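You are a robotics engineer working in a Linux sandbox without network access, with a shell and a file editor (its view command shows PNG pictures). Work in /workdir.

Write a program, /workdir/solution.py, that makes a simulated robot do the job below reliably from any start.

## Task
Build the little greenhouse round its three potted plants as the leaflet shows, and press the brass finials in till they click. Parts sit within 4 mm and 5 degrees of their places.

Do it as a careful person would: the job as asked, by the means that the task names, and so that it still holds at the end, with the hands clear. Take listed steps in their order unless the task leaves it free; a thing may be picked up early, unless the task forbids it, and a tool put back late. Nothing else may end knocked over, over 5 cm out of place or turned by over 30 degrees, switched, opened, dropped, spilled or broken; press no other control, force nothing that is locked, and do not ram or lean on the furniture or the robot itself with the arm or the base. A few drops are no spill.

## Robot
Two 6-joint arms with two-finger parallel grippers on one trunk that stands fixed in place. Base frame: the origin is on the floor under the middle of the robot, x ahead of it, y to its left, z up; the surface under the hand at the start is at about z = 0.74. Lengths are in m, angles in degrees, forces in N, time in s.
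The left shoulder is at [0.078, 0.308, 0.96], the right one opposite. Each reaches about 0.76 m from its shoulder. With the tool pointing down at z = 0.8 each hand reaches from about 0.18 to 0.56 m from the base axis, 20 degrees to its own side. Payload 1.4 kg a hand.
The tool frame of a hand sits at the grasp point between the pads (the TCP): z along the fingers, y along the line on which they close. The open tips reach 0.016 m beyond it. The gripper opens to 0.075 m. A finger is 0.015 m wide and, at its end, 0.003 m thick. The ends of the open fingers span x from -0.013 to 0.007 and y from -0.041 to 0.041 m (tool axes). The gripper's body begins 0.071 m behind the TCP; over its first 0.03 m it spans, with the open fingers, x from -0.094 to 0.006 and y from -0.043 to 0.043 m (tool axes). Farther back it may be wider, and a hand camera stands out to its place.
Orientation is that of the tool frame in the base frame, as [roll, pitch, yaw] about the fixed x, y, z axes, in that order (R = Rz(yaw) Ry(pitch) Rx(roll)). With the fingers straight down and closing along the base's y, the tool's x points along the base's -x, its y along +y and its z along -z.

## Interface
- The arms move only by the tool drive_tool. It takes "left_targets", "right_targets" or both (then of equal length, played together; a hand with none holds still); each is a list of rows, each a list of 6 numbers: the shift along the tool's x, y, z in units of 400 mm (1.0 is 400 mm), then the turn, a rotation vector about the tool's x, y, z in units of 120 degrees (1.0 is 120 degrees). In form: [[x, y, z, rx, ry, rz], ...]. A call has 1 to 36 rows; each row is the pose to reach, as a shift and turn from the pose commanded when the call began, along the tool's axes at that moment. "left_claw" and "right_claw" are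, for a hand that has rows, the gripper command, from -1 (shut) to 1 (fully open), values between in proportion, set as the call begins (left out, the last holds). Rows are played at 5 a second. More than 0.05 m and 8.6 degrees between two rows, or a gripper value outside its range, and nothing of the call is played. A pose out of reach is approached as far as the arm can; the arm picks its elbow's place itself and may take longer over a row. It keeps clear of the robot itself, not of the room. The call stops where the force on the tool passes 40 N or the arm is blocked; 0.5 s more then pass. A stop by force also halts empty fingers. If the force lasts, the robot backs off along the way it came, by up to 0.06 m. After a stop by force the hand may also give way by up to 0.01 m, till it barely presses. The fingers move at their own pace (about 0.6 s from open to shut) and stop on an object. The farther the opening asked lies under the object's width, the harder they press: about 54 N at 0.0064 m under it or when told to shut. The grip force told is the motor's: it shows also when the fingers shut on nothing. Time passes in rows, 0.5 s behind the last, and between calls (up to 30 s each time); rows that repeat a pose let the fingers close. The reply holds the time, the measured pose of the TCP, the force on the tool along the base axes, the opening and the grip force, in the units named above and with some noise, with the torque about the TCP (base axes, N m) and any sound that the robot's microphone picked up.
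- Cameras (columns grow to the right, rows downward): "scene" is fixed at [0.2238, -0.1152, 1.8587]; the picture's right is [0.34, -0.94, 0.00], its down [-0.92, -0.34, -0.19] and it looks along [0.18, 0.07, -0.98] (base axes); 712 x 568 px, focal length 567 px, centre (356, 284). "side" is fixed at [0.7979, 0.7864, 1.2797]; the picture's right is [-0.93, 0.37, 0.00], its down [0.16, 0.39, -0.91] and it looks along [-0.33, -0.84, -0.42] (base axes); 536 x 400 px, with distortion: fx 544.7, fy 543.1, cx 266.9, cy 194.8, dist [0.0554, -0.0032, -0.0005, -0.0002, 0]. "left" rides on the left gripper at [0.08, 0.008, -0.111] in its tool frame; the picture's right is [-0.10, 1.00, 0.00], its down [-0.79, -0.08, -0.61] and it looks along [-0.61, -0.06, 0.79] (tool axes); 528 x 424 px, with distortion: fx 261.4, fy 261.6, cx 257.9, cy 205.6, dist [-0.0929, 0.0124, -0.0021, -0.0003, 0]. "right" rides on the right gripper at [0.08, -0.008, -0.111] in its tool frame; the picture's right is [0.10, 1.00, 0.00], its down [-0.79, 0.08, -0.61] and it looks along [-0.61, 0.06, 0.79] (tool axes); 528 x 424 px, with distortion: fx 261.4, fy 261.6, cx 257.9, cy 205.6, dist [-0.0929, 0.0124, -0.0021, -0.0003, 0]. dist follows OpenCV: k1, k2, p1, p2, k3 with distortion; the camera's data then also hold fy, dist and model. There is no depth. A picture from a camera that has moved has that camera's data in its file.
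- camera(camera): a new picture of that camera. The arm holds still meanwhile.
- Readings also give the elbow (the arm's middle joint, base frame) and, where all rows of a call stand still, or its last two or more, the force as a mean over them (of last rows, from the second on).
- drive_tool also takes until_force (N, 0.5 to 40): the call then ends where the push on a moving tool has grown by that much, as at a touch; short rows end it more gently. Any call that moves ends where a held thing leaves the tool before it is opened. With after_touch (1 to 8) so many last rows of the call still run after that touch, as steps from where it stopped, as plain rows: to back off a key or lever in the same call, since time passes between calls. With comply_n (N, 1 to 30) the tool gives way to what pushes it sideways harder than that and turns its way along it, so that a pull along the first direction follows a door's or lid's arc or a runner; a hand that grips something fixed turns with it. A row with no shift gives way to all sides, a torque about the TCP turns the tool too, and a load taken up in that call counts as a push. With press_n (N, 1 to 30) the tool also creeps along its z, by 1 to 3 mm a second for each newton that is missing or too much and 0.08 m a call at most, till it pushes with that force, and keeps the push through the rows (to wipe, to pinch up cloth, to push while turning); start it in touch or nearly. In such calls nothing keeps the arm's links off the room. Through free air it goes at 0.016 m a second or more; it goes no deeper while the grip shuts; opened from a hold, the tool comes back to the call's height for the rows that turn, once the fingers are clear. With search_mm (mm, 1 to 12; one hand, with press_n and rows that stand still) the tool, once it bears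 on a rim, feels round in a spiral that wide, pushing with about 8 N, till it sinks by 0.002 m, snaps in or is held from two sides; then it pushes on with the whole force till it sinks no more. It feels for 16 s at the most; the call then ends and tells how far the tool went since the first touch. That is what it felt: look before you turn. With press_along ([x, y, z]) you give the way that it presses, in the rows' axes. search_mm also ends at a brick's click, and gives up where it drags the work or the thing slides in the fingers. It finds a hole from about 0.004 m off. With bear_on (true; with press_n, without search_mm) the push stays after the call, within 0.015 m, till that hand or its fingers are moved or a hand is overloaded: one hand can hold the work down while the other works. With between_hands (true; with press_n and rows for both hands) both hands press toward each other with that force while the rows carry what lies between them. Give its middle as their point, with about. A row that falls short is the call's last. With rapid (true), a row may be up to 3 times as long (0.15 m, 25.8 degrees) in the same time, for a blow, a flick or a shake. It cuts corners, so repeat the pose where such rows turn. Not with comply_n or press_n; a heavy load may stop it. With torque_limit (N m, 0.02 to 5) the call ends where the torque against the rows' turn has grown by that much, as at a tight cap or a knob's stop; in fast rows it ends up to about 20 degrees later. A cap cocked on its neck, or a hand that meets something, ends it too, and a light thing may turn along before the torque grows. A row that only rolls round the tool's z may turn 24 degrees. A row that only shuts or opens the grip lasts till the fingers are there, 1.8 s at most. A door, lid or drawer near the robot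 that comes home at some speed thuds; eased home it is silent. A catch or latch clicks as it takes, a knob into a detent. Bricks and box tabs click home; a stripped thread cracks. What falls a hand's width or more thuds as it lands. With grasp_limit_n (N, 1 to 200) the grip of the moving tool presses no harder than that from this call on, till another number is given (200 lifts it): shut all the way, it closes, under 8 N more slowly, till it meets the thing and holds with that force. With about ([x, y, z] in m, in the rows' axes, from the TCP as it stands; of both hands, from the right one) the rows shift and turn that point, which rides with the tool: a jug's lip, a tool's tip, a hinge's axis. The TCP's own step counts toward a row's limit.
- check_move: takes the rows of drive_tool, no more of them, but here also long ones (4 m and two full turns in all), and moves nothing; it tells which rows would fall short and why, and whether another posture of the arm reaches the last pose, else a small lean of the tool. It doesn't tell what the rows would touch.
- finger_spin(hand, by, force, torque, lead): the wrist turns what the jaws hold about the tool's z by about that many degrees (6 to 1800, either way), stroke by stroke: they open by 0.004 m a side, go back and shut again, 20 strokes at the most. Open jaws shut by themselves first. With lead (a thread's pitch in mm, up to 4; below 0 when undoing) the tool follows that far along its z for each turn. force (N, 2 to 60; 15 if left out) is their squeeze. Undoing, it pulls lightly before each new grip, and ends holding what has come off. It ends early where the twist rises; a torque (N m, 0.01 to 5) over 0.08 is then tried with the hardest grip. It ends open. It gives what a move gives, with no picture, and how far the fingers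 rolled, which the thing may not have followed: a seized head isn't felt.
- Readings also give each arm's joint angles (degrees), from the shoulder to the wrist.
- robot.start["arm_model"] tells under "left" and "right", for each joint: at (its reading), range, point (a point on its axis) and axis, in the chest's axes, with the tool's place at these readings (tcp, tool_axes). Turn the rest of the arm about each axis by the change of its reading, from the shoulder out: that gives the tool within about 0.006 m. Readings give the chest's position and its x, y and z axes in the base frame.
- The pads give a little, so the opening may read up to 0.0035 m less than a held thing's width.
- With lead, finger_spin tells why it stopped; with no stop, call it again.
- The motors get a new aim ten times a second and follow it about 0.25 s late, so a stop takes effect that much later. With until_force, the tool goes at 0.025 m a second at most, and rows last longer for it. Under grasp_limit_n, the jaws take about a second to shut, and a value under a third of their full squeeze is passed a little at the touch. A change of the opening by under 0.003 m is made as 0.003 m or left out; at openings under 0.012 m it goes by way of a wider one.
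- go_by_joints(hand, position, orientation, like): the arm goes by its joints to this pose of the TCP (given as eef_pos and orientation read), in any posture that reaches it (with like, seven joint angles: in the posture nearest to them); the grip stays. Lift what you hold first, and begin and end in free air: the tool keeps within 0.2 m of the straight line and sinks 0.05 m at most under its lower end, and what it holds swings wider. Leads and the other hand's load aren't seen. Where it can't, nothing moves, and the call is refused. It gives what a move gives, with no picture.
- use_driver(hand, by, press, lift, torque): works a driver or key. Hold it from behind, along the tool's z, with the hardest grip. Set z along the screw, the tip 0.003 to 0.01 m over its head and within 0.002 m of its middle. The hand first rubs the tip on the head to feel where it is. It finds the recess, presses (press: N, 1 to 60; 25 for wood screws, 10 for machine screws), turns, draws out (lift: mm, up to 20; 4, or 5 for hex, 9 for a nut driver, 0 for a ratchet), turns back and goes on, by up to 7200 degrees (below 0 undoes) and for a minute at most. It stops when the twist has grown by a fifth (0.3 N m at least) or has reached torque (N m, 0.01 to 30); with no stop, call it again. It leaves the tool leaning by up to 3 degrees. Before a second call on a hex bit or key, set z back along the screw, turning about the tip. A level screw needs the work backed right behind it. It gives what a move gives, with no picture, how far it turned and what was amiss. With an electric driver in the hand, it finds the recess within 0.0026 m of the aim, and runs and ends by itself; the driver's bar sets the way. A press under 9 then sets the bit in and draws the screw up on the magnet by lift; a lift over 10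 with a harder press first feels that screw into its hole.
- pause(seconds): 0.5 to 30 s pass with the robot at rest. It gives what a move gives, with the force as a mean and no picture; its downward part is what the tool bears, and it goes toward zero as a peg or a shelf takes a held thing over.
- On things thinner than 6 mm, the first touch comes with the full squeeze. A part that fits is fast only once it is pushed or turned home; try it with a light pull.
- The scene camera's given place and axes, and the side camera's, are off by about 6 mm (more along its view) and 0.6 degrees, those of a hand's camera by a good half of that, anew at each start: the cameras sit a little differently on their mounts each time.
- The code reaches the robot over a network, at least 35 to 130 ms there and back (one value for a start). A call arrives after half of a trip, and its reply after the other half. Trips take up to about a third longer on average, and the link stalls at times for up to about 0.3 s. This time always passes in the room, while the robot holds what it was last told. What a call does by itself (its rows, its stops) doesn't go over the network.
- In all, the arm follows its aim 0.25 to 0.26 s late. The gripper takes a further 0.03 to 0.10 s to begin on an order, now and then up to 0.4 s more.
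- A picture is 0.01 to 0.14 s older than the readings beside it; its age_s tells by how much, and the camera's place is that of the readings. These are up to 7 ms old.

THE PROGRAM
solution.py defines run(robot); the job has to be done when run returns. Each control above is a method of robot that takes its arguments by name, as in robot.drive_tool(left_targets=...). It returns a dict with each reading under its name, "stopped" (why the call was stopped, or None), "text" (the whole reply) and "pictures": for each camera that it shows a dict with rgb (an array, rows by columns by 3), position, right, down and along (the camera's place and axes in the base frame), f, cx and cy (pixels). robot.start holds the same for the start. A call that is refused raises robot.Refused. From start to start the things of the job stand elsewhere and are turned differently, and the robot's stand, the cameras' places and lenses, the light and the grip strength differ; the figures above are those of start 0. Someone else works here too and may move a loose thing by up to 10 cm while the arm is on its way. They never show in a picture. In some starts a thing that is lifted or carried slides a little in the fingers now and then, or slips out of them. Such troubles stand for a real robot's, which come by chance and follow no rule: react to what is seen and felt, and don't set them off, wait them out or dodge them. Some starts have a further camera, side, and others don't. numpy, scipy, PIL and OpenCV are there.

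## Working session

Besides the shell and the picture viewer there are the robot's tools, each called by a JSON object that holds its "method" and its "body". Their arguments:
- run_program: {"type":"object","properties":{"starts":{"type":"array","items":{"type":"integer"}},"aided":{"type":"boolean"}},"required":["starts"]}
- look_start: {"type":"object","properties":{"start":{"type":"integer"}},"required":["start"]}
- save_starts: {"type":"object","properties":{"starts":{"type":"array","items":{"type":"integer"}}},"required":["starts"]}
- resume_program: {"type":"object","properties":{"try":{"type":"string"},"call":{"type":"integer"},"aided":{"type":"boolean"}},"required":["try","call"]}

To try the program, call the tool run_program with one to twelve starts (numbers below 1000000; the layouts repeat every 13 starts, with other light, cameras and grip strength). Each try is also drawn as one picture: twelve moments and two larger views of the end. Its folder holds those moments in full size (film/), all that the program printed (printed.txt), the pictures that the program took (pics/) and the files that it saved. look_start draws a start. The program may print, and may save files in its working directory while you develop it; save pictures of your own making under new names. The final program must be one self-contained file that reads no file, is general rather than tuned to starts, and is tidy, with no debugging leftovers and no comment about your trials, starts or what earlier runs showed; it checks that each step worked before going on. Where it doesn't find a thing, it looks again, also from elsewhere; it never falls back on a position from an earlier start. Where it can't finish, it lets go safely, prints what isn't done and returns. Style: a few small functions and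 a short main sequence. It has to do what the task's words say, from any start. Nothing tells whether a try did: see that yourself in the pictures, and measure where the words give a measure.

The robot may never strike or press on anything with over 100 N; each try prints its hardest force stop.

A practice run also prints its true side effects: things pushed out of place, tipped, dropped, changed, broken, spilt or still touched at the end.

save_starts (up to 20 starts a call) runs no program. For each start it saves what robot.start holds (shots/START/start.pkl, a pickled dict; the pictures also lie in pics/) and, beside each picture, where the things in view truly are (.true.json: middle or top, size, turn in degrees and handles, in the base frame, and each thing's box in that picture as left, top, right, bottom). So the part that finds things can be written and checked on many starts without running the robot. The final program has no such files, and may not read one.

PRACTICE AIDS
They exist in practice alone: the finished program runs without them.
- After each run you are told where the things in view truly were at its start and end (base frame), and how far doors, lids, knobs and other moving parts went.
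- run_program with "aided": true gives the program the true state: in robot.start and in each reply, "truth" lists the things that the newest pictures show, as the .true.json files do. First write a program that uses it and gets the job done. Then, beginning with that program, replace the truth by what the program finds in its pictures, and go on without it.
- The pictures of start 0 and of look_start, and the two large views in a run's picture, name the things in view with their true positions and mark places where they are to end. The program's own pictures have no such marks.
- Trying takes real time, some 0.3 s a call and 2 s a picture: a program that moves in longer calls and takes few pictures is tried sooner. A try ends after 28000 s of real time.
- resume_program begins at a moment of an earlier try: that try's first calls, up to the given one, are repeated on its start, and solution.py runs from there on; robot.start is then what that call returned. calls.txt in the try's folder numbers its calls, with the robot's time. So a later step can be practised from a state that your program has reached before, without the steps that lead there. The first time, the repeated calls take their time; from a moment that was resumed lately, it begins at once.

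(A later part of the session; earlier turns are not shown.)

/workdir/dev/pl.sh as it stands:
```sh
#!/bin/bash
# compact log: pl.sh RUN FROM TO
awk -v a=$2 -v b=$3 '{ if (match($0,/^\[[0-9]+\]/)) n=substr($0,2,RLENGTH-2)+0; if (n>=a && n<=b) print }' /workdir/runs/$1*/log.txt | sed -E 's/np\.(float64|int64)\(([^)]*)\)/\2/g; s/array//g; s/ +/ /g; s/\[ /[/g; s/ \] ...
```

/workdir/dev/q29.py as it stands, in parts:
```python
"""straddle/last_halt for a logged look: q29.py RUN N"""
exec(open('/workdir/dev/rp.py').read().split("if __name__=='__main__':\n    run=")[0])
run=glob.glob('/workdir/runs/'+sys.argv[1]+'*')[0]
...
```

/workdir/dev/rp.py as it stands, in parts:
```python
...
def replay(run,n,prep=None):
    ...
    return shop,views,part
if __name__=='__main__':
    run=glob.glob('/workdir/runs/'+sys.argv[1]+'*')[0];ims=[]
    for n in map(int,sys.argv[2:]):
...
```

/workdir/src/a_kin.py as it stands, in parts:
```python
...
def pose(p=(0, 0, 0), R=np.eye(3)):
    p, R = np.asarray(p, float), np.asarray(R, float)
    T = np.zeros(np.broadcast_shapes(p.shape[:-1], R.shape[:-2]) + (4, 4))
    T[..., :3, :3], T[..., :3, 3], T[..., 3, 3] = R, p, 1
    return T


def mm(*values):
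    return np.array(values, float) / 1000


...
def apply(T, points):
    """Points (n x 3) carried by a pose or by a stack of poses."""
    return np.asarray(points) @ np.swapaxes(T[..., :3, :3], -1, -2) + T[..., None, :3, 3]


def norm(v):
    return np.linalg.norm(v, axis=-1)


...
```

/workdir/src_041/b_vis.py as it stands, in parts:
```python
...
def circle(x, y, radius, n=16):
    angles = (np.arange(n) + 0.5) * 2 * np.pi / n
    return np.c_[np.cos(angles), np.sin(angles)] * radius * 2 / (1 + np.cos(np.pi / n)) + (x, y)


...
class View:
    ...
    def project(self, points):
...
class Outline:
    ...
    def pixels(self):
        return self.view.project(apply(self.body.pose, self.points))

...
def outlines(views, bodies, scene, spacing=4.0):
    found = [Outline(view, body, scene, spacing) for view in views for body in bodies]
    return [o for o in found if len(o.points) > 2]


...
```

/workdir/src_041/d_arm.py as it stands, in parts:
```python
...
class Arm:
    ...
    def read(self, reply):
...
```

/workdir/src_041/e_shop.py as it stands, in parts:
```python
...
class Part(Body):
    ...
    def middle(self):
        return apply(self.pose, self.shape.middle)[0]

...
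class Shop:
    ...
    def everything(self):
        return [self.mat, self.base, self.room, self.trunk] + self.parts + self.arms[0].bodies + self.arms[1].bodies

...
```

```bash
cd /workdir; sh dev/pl.sh 041_start62 965 1230 | grep -v "stroke\|REPLY.*blocked" | cut -c1-160
```

```text
[967] look r [1.8 -1.5 -1.8] finial 0.51 [0 0 0 0 0 0]
[969] look r [0.4 -0.1 -0.1] finial 0.53 [0 -0.2 -0.6 -2. 0 0]
[971] look r [0.4 -0.2 -0.4] finial 0.56 [0 0.1 0.1 2. 0 0]
[971] settle True 0 [-0.5 0 0.7] [0.1 -0.1 -2.] n 0.6 bend 82
[972] settle True 0 [0.2 0.5 -0.7] [0 0 -0.2] n 0.7 bend 82
[973] grip 200 op 11.5 [0 0 -0.2 0 0 -0.1] q [60 43. 6. 41. 0 -94.]
[974] set_down ('right', ([556.7, -233. , 754.9]))
[977] look r [0.1 1. 1.] finial 0.84 [-0.6 -0.2 0.6 -0.5 1.2 0]
[979] sink True 1 [[0.2, -0.6, -0.6]] F [2.7 0.6 4.7]
[985] stock ro 0.97 ro 0.99 fi 0.40 fi 0.36
[985] pick cost 3.4
[985] take ('finial', 'right', 'at', ([38.8, -276.9, 5.9]), 'tilt', 37.0, 'w', 12.0, ([-9.5, 0 , 26.3]))
[988] look r [0.9 -0.1 0.7] finial 0.58 [0 1.3 -1.8 0 0 0]
[990] look r [-0.1 0 0] finial 0.63 [0 -0.1 -1. 0 0 0]
[992] look r [-0.3 0.2 -0.4] finial 0.74 [0 0 0 0 0 0]
[992] settle True 0 [1. -0.2 1.4] [0 -0.4 0.1] n 0.4 bend 43
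[996] settle True 3 [0.1 -0.3 -1.8] [0.6 0.2 -0.3] n 1.0 bend 44
[997] grip 200 op 11.5 [-0.5 -0.3 -0.2 -0.3 0.1 0.1] q [-3. 64. -32. 58. 37. -90]
[998] set_in_place ('right', 'opening', 11.5, 'tilt', 53.0, 'drop', 0.002)
[999] REPLY drive_tool stopped in row 6 (right hand): the held thing left the tool; the commanded pose is now the measured one None
[1000] A setback: the finial has slipped out.
[1000] peer (['finial'], ([12.4, -256.9]))
[1003] look r [-0.1 0.9 0.6] 
[1004] search eye ['finial'] [('finial', 0.36, [21.0, -250.0, 6.0])]
[1004] inspect (' ', ([14.3, -265.6, 5.9]))
[1007] look r [0.9 1. 0.7] finial 0.48 [0 0.8 0.6 2. 0 0]
[1010] stock ro 0.98 ro 0.99 fi 0.40 fi 0.36
[1010] pick cost 3.5
[1010] take ('finial', 'right', 'at', ([21.6, -251. , 5.9]), 'tilt', 37.0, 'w', 12.0, ([-9.5, 0 , 26.3]))
[1013] look r [0.5 0 0.3] finial 0.58 [0 -0.6 -1.5 0 0 0]
[1015] look r [-0.3 -0.4 0] finial 0.64 [0 0 0 0 0 0]
[1017] look r [0.2 -0.1 -0.1] finial 0.70 [0 0 0 0 0 0]
[1017] settle True 0 [-1.1 -0.3 -0.7] [0.1 -0.2 0.2] n 0.7 bend 70
[1021] settle True 3 [-0.7 0 -1.7] [0.9 0.2 0.6] n 0.9 bend 71
[1022] grip 200 op 11.5 [-0.7 0.2 -0.2 -0.2 0.3 -0.2] q [0 50 -5. 33. 35. -70]
[1023] set_in_place ('right', 'opening', 11.5, 'tilt', 54.0, 'drop', 0.002)
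[1025] blur [1.06, 1.17, 1.32] 0.5s
[1029] look r [0.7 0.5 1.4] l [-0.1 -2.7 5.] finial 0.59 [-0.5 -0.2 0.6 -0.2 1. 0]
[1035] settle True 6 [0 0.2 1.] [-0.4 -0.1 0.2] n 0.4 bend 52
[1037] look r [0.1 0.1 0.1] l [-0.1 -0.4 0.3] finial 0.57 [-0.1 -0.1 0.1 -0.2 0.3 0]
[1038] dip 11.2 [0 -0.1 -11.2] F [-2. -0.3 0.9]
[1038] sink True 0 [[0.1, 0.4, 0.0]] F [-2. -0.3 0.9]
[1038] sink True 0 [[0.2, 0.4, -1.0]] F [-2. -0.3 0.9]
[1041] look r [0 0.3 0.5] l [0 -0.2 0] finial 0.66 [0 0 0 -0.1 0.2 0]
[1045] look r [0.9 0.1 0.6] l [-0.1 -0.1 0] finial 0.58 [0.1 0.1 0.2 0 0 0]
[1045] clinch (([1.2, -75.3, 173.3]),)
[1050] look r [1.2 -0.6 1.5] ridge 0.36 [0 0 0 0 0 0]
[1052] look r [0.2 0.1 -0.4] ridge 0.46 [0.1 0 0 -0.1 0 -0.1]
[1054] look r [-0.2 0.3 0.1] ridge 0.46 [0 0 0 0 0 0]
[1056] look r [0.4 -0.2 0.1] ridge 0.48 [0 0 0.1 0.1 0 0]
[1056] settle True 0 [0.3 1.4 2.4] [-0.1 -0.4 0.1] n 0.6 bend 126
[1057] settle True 0 [0.1 0.2 0.6] [0.1 -0.1 -0.1] n 0.3 bend 124
[1059] grip 30 op 44.8 [1.1 0.8 2.2 0.2 -0.3 0] q [21. 23. 48. -56. 41. -100]
[1060] grip 200 op 44.0 [-0.1 0.2 0.1 0 0 0] q [21. 23. 48. -56. 41. -100]
[1061] REPLY drive_tool None snap
[1061] push 5 [-0.7 -0.2 -3.2 0 0.7 -0.2] F [0.9 -0.1 6.3] op 44.0
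[1064] DONE finial [0.9 0.7 0.4 -0.1 -0.1 60]
[1064] === 16 finial t=1738 real=1634
[1071] stock ro 0.98 ro 0.99 fi 0.39
[1071] move_mat (([78.2, 4.4, 0 , 0 , 0 , -10.8]),)
[1072] stock ro 0.98 ro 0.99 fi 0.40
[1072] slide ('mat at', ([-85.2, -4.4, 10.8]), 'handle left', ([114.1, 27.2, 0]))
[1075] look l [-1.4 4.2 -0.2] 
[1078] settle True 2 [-0.1 -1.6 0.3] [0 0.3 0.3] n 0.8 bend 124
[1079] look l [-0.7 2. 0] 
[1080] settle True 0 [-0.9 1. 0.6] [-0.1 0.3 0.5] n 0.9 bend 124
[1081] look l [-0.1 0.7 0.3] 
[1082] settle True 0 [-0.5 1.3 0.5] [0.1 0.1 0] n 0.8 bend 125
[1083] grip 200 op 18.5 [-3.1 -0.8 -0.6 -0.4 0.7 0.1] q [-14. 17. 49. 14. -22. 63.]
[1109] refind mat [0 3.4 0 0 0 0.7]
[1109] stock ro 0.96 ro 0.99 fi 0.41
[1109] pick cost 3.4
[1109] take ('finial', 'left', 'at', ([-133.3, 137.2, 5.9]), 'tilt', 37.0, 'w', 12.0, ([-9.5, 0 , 26.3]))
[1112] look l [-1.6 -2.2 -0.5] finial 0.50 [0 0.5 -0.7 0 0 0]
[1114] look l [-0.3 -1.1 0.2] finial 0.59 [0 0 0 0 0 0]
[1116] look l [-0.1 -1.1 0.1] finial 0.68 [0 0.1 -1.3 0 0 0]
[1117] settle True 1 [0.8 0.7 0] [0.3 0.2 -0.1] n 0.8 bend 129
[1119] settle True 1 [0.3 -0.8 0] [-0.3 -0.4 0.1] n 0.7 bend 128
[1120] grip 200 op 11.5 [0.1 -0.3 0 0 0 -0.1] q [-26. 21. 52. -17. 15. -21.]
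[1121] set_in_place ('left', 'opening', 11.5, 'tilt', 53.0, 'drop', 0.002)
[1123] blur [1.12, 1.2, 1.31] 0.5s
[1127] look l [4.5 0.8 4.7] r [-0.4 1.2 0.2] finial 0.33 [0 0 0 0 0 0]
[1129] look l [0.2 -0.5 -0.1] r [-0.1 0.1 0.1] finial 0.32 [0 0 0 0 0 0]
[1129] A setback: the finial does not show in the hand.
[1129] set_in_place ('left', 'opening', 11.5, 'tilt', 53.0, 'drop', 0.002)
[1131] blur [1.13, 1.23, 1.35] 0.5s
[1135] look l [0.3 -0.3 0.6] r [-0.5 0.5 0.2] finial 0.47 [-0.5 -0.7 1. 0.4 -0.2 0]
[1141] settle True 6 [-0.3 -0.1 1.1] [-0.2 -0.1 -0.3] n 0.9 bend 45
[1143] look l [1.6 -0.1 1.2] r [-0.3 0.3 0.1] finial 0.50 [0.5 -0.1 -0.3 -0.2 -2.1 0]
[1148] settle True 5 [0 0.1 1.7] [0.4 -0.3 -0.5] n 0.6 bend 45
[1150] look l [0.7 0.3 0.7] r [-0.2 0.2 0] finial 0.49 [0.2 -0.1 0.1 -0.2 -0.4 0]
[1154] settle True 4 [0 0.1 0.1] [0.4 0.2 0] n 0.3 bend 45
[1155] dip 11.9 [-0.2 -0.1 -8.5] F [-1.9 -0.1 0.8]
[1156] dip 5.4 [-0.3 0 -3.6] F [-5.3 -0.8 0.5]
[1156] sink True 0 [[1.0, 0.3, 0.1]] F [-5.3 -0.8 0.5]
[1156] sink True 0 [[1.0, 0.3, -0.9]] F [-5.3 -0.8 0.5]
[1159] look l [1.1 -0.2 0.9] r [-0.4 0.3 -0.2] finial 0.27 [-8.5 0 -1.3 0 18. 0]
[1161] grip 200 op 11.5 [-0.2 0 1. 0 0 0] q [-2. 50 -35. 72. -51. -95.]
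[1161] A setback: the finial does not go in.
[1161] set_in_place ('left', 'opening', 11.5, 'tilt', 68.0, 'drop', 0.002)
[1163] blur [1.17, 1.33, 1.9] 0.4s
[1167] look l [2.8 1.8 2.8] r [-1.4 1.3 0.2] finial 0.51 [5.9 -0.6 1.9 0.9 -10.4 0]
[1167] set_in_place ('left', 'opening', 11.5, 'tilt', 58.0, 'drop', 0.002)
[1169] blur [1.11, 1.26, 1.37] 0.5s
[1171] look l [1.5 -0.3 2.2] r [-0.3 0.2 0.1] finial 0.47 [0.3 -0.2 0.4 0.3 -1.9 0]
[1174] settle True 3 [0.1 0.3 -2.] [0.6 0.2 -0.5] n 0.7 bend 47
[1176] look l [0.9 -0.2 0.8] r [-0.1 0 0.1] finial 0.44 [4. -0.2 1.1 0 -13. 0.3]
[1184] settle True 8 [-0.1 0.1 0] [0.5 0.7 -0.7] n 0.8 bend 41
[1186] look l [2.1 -0.8 1.4] r [-0.4 0.3 0.1] finial 0.41 [0 0 0 0 0.3 0]
[1194] settle True 8 [-0.1 -0.1 0.1] [-0.2 0.5 -0.6] n 0.7 bend 41
[1196] look l [0.8 -0.1 0.5] r [-0.2 0.1 0.1] finial 0.44 [-0.9 -0.1 -0.6 -0.1 2.6 0]
[1197] settle True 1 [0 -0.3 -2.4] [-0.1 0.3 -0.3] n 0.8 bend 41
[1198] dip 14.3 [-0.1 0.7 -14.9] F [-7.1 -0.9 -0.3]
[1198] sink True 0 [[0.8, -1.0, 0.5]] F [-7.1 -0.9 -0.3]
[1198] sink True 0 [[0.8, -1.0, -0.5]] F [-7.1 -0.9 -0.3]
[1201] look l [0.2 -1.5 1.3] r [-0.1 0.1 0.1] finial 0.47 [1. -0.4 -4.3 0.3 -0.8 0]
[1205] look l [1.6 0.4 1.7] r [0 -0.1 -0.1] finial 0.52 [-0.3 -0.4 0.2 0.1 -0.1 0]
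[1205] clinch (([-2.3, 75.4, 174.5]),)
[1210] look l [4.4 5.8 1.1] ridge 0.18 [0 0 0 0 0 0]
[1212] look l [0.7 0.5 -0.5] ridge 0.22 [0 0 0 0 0 0]
[1214] look l [0.6 0.8 0] ridge 0.24 [0 0 0 0 0 0]
[1214] settle True 0 [0 -0.3 -0.3] [0.1 0 0] n 0.1 bend 120
[1215] settle True 0 [0.1 0.9 0.1] [-0.1 0.1 0.1] n 0.7 bend 118
[1217] grip 30 op 43.7 [1. -0.6 3.7 -0.3 -0.8 -0.1] q [-10 26. 42. -52. -47. 103.]
[1218] grip 200 op 43.3 [0.3 -0.2 1.4 -0.1 -0.3 0] q [-10 26. 42. -52. -47. 103.]
[1219] push 5 [-1.5 0.9 -6.9 -0.7 2.2 0.5] F [0.3 -0.1 4.1] op 43.7
[1223] look l [1.3 1.5 0] finial 0.35 [0 0.1 0 0 0 0]
[1223] A setback: the finial has not clicked.
[1223] peer (['finial'], ([-4.3, 75.8]))
[1226] look l [-2. 3.7 -3.4] BASE [-0.6 -0.9 0.1]
[1227] search eye ['finial'] []
```

```bash
cd /workdir && python dev/rp.py 041_start62 1129 1150
```

```text
1129 finial 0.32 [(np.float64(0.06), 16), (np.float64(0.52), 17)] [0. 0. 0. 0. 0. 0.] 3.3s
1150 finial 0.49 [(np.float64(0.1), 18), (np.float64(0.64), 30)] [ 0.2 -0.1  0.1 -0.2 -0.4  0. ] 1.5s
```

View /tmp/a.jpg

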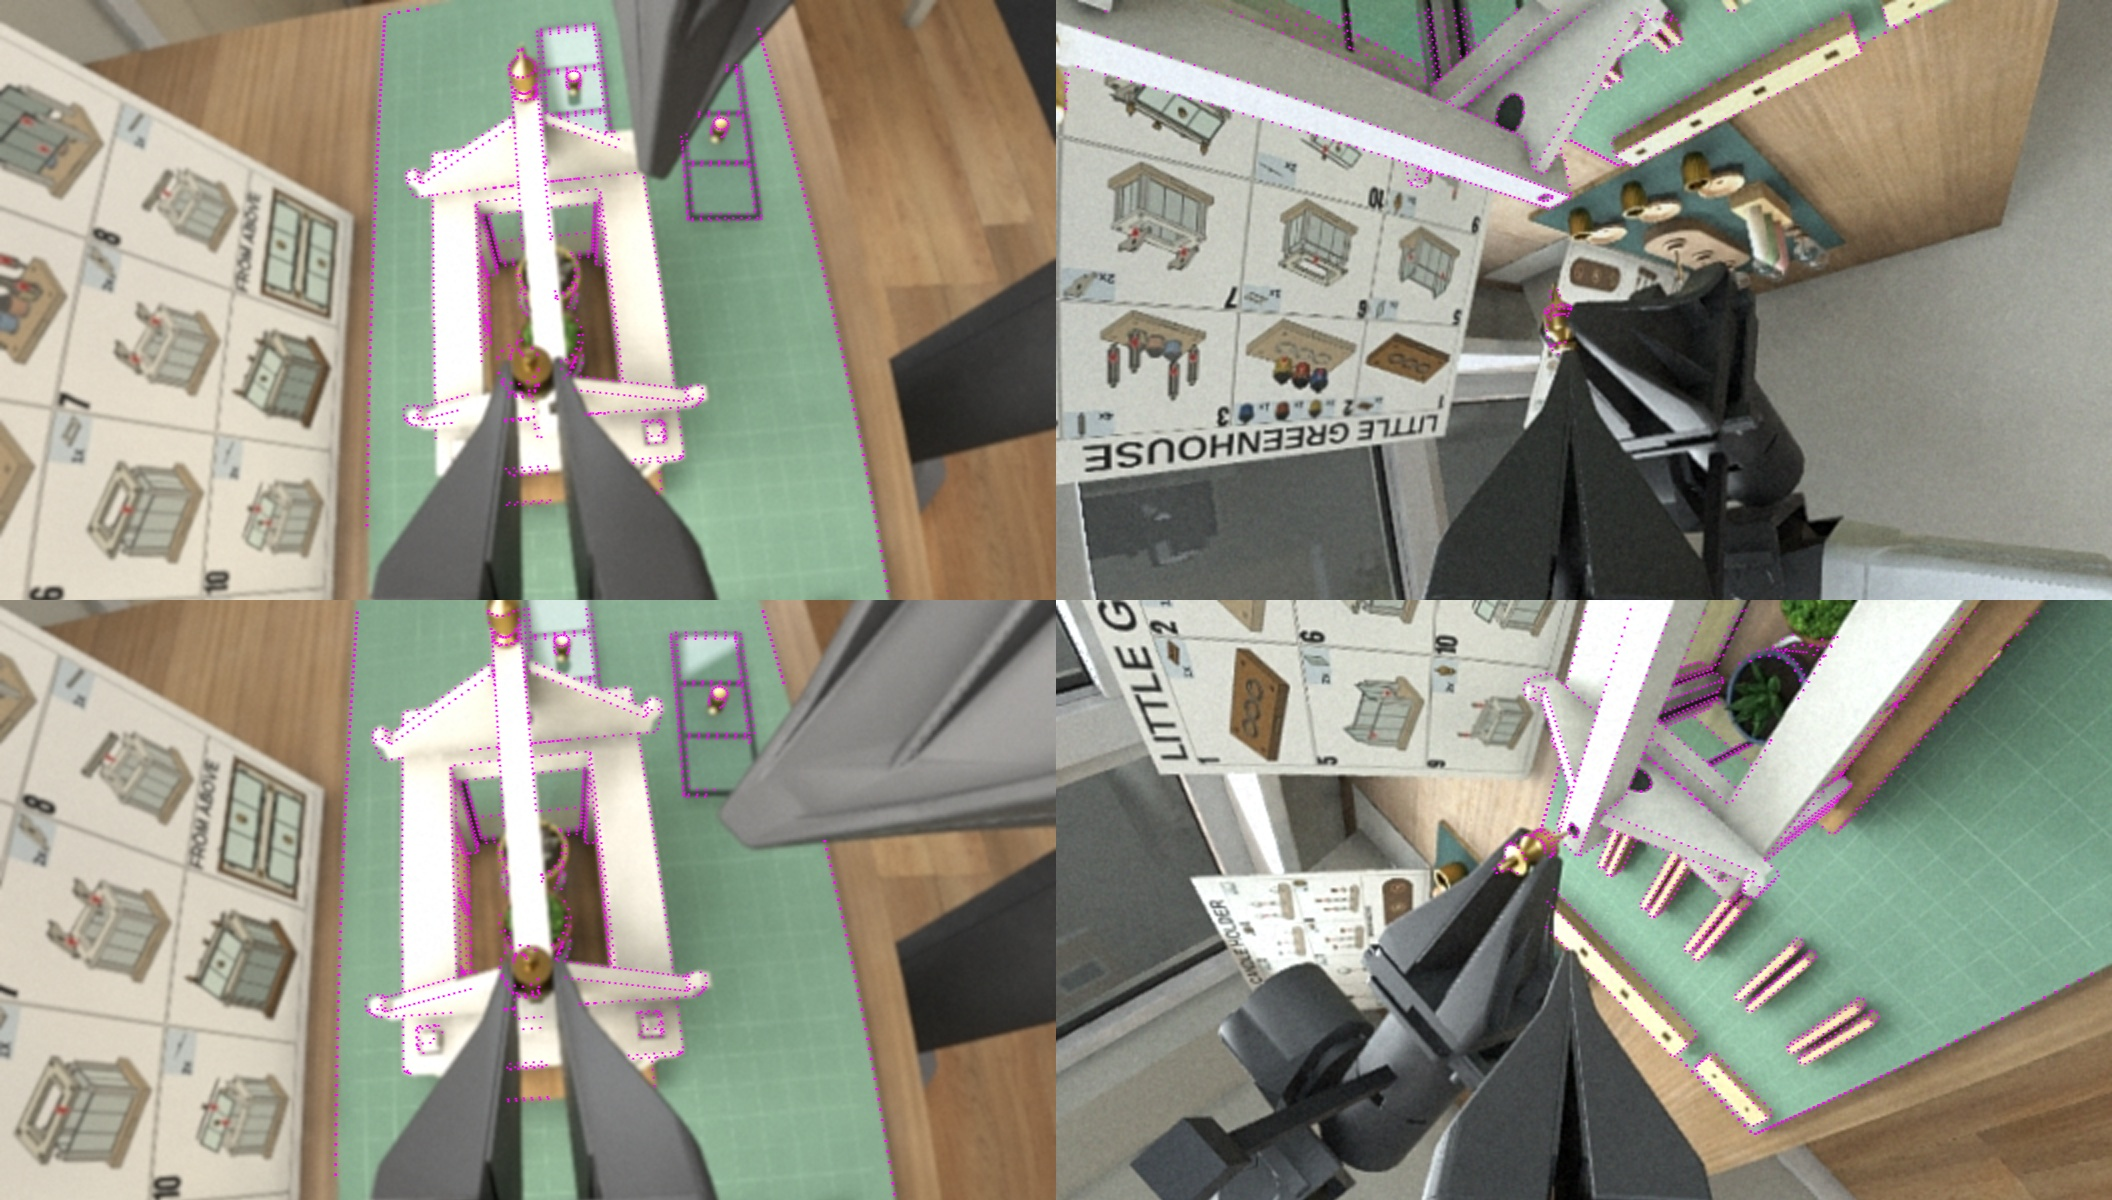

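```bash
cd /workdir && cat > dev/q31.py <<'E'
"""zoomed crops round the wanted part: q31.py RUN N...  (raw | overlay) for each view"""
exec(open('/workdir/dev/rp.py').read().split("if __name__=='__main__':\n    run=")[0])
run=glob.glob('/workdir/runs/'+sys.argv[1]+'*')[0];rows=[];S=260;R=float(os.environ.get('R',32))
for n in map(int,sys.argv[2:]):
    shop,views,part=replay(run,n);t=[]
    at=part.middle() if not os.environ.get('AT') else apply(shop.base.pose,mm(*eval(os.environ['AT'])))[0]
    for v in views:
        c=v.project(at[None])[0];h=int(R*v.focal[0]/1000/norm(at-v.eye.pose[:3,3]));k=S/2/h
        M=np.array([[k,0,S/2-k*c[0]],[0,k,S/2-k*c[1]]]);im=cv2.warpAffine(np.ascontiguousarray(v.raw[...,::-1]),M,(S,S),flags=cv2.INTER_CUBIC);o2=im.copy()
        for o in outlines([v],shop.parts,shop.everything(),1.5):
            for u in o.pixels(): cv2.circle(o2,tuple((M@np.r_[u,1]).round().astype(int)),1,(255,0,255) if o.body is part else (255,128,0),-1)
        cv2.putText(im,str(n),(2,14),0,.5,(0,0,255),1);t+=[im,o2]
    rows.append(np.hstack(t+[0*t[0]]*(4-len(t))))
cv2.imwrite('/tmp/a.jpg',np.vstack(rows))
E
python dev/q31.py 041_start62 1150 1159 1167 1196 1201 1205
```

```text
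1150 finial 0.49 [(np.float64(0.1), 18), (np.float64(0.64), 30)] [ 0.2 -0.1  0.1 -0.2 -0.4  0. ] 1.6s
1159 finial 0.27 [(np.float64(0.38), 25), (np.float64(0.46), 22)] [-8.5  0.  -1.3  0.  18.   0. ] 3.8s
1167 finial 0.51 [(np.float64(0.31), 16), (np.float64(0.53), 39)] [  5.9  -0.6   1.9   0.9 -10.4  -0. ] 5.5s
1196 finial 0.44 [(np.float64(0.45), 14), (np.float64(0.46), 27)] [-0.9 -0.1 -0.6 -0.1  2.6 -0. ] 2.8s
1201 finial 0.47 [(np.float64(0.49), 14), (np.float64(0.48), 22)] [ 1.  -0.4 -4.3  0.3 -0.8  0. ] 2.7s
1205 finial 0.52 [(np.float64(0.48), 20), (np.float64(0.51), 29)] [-0.3 -0.4  0.2  0.1 -0.1  0. ] 2.5s
```

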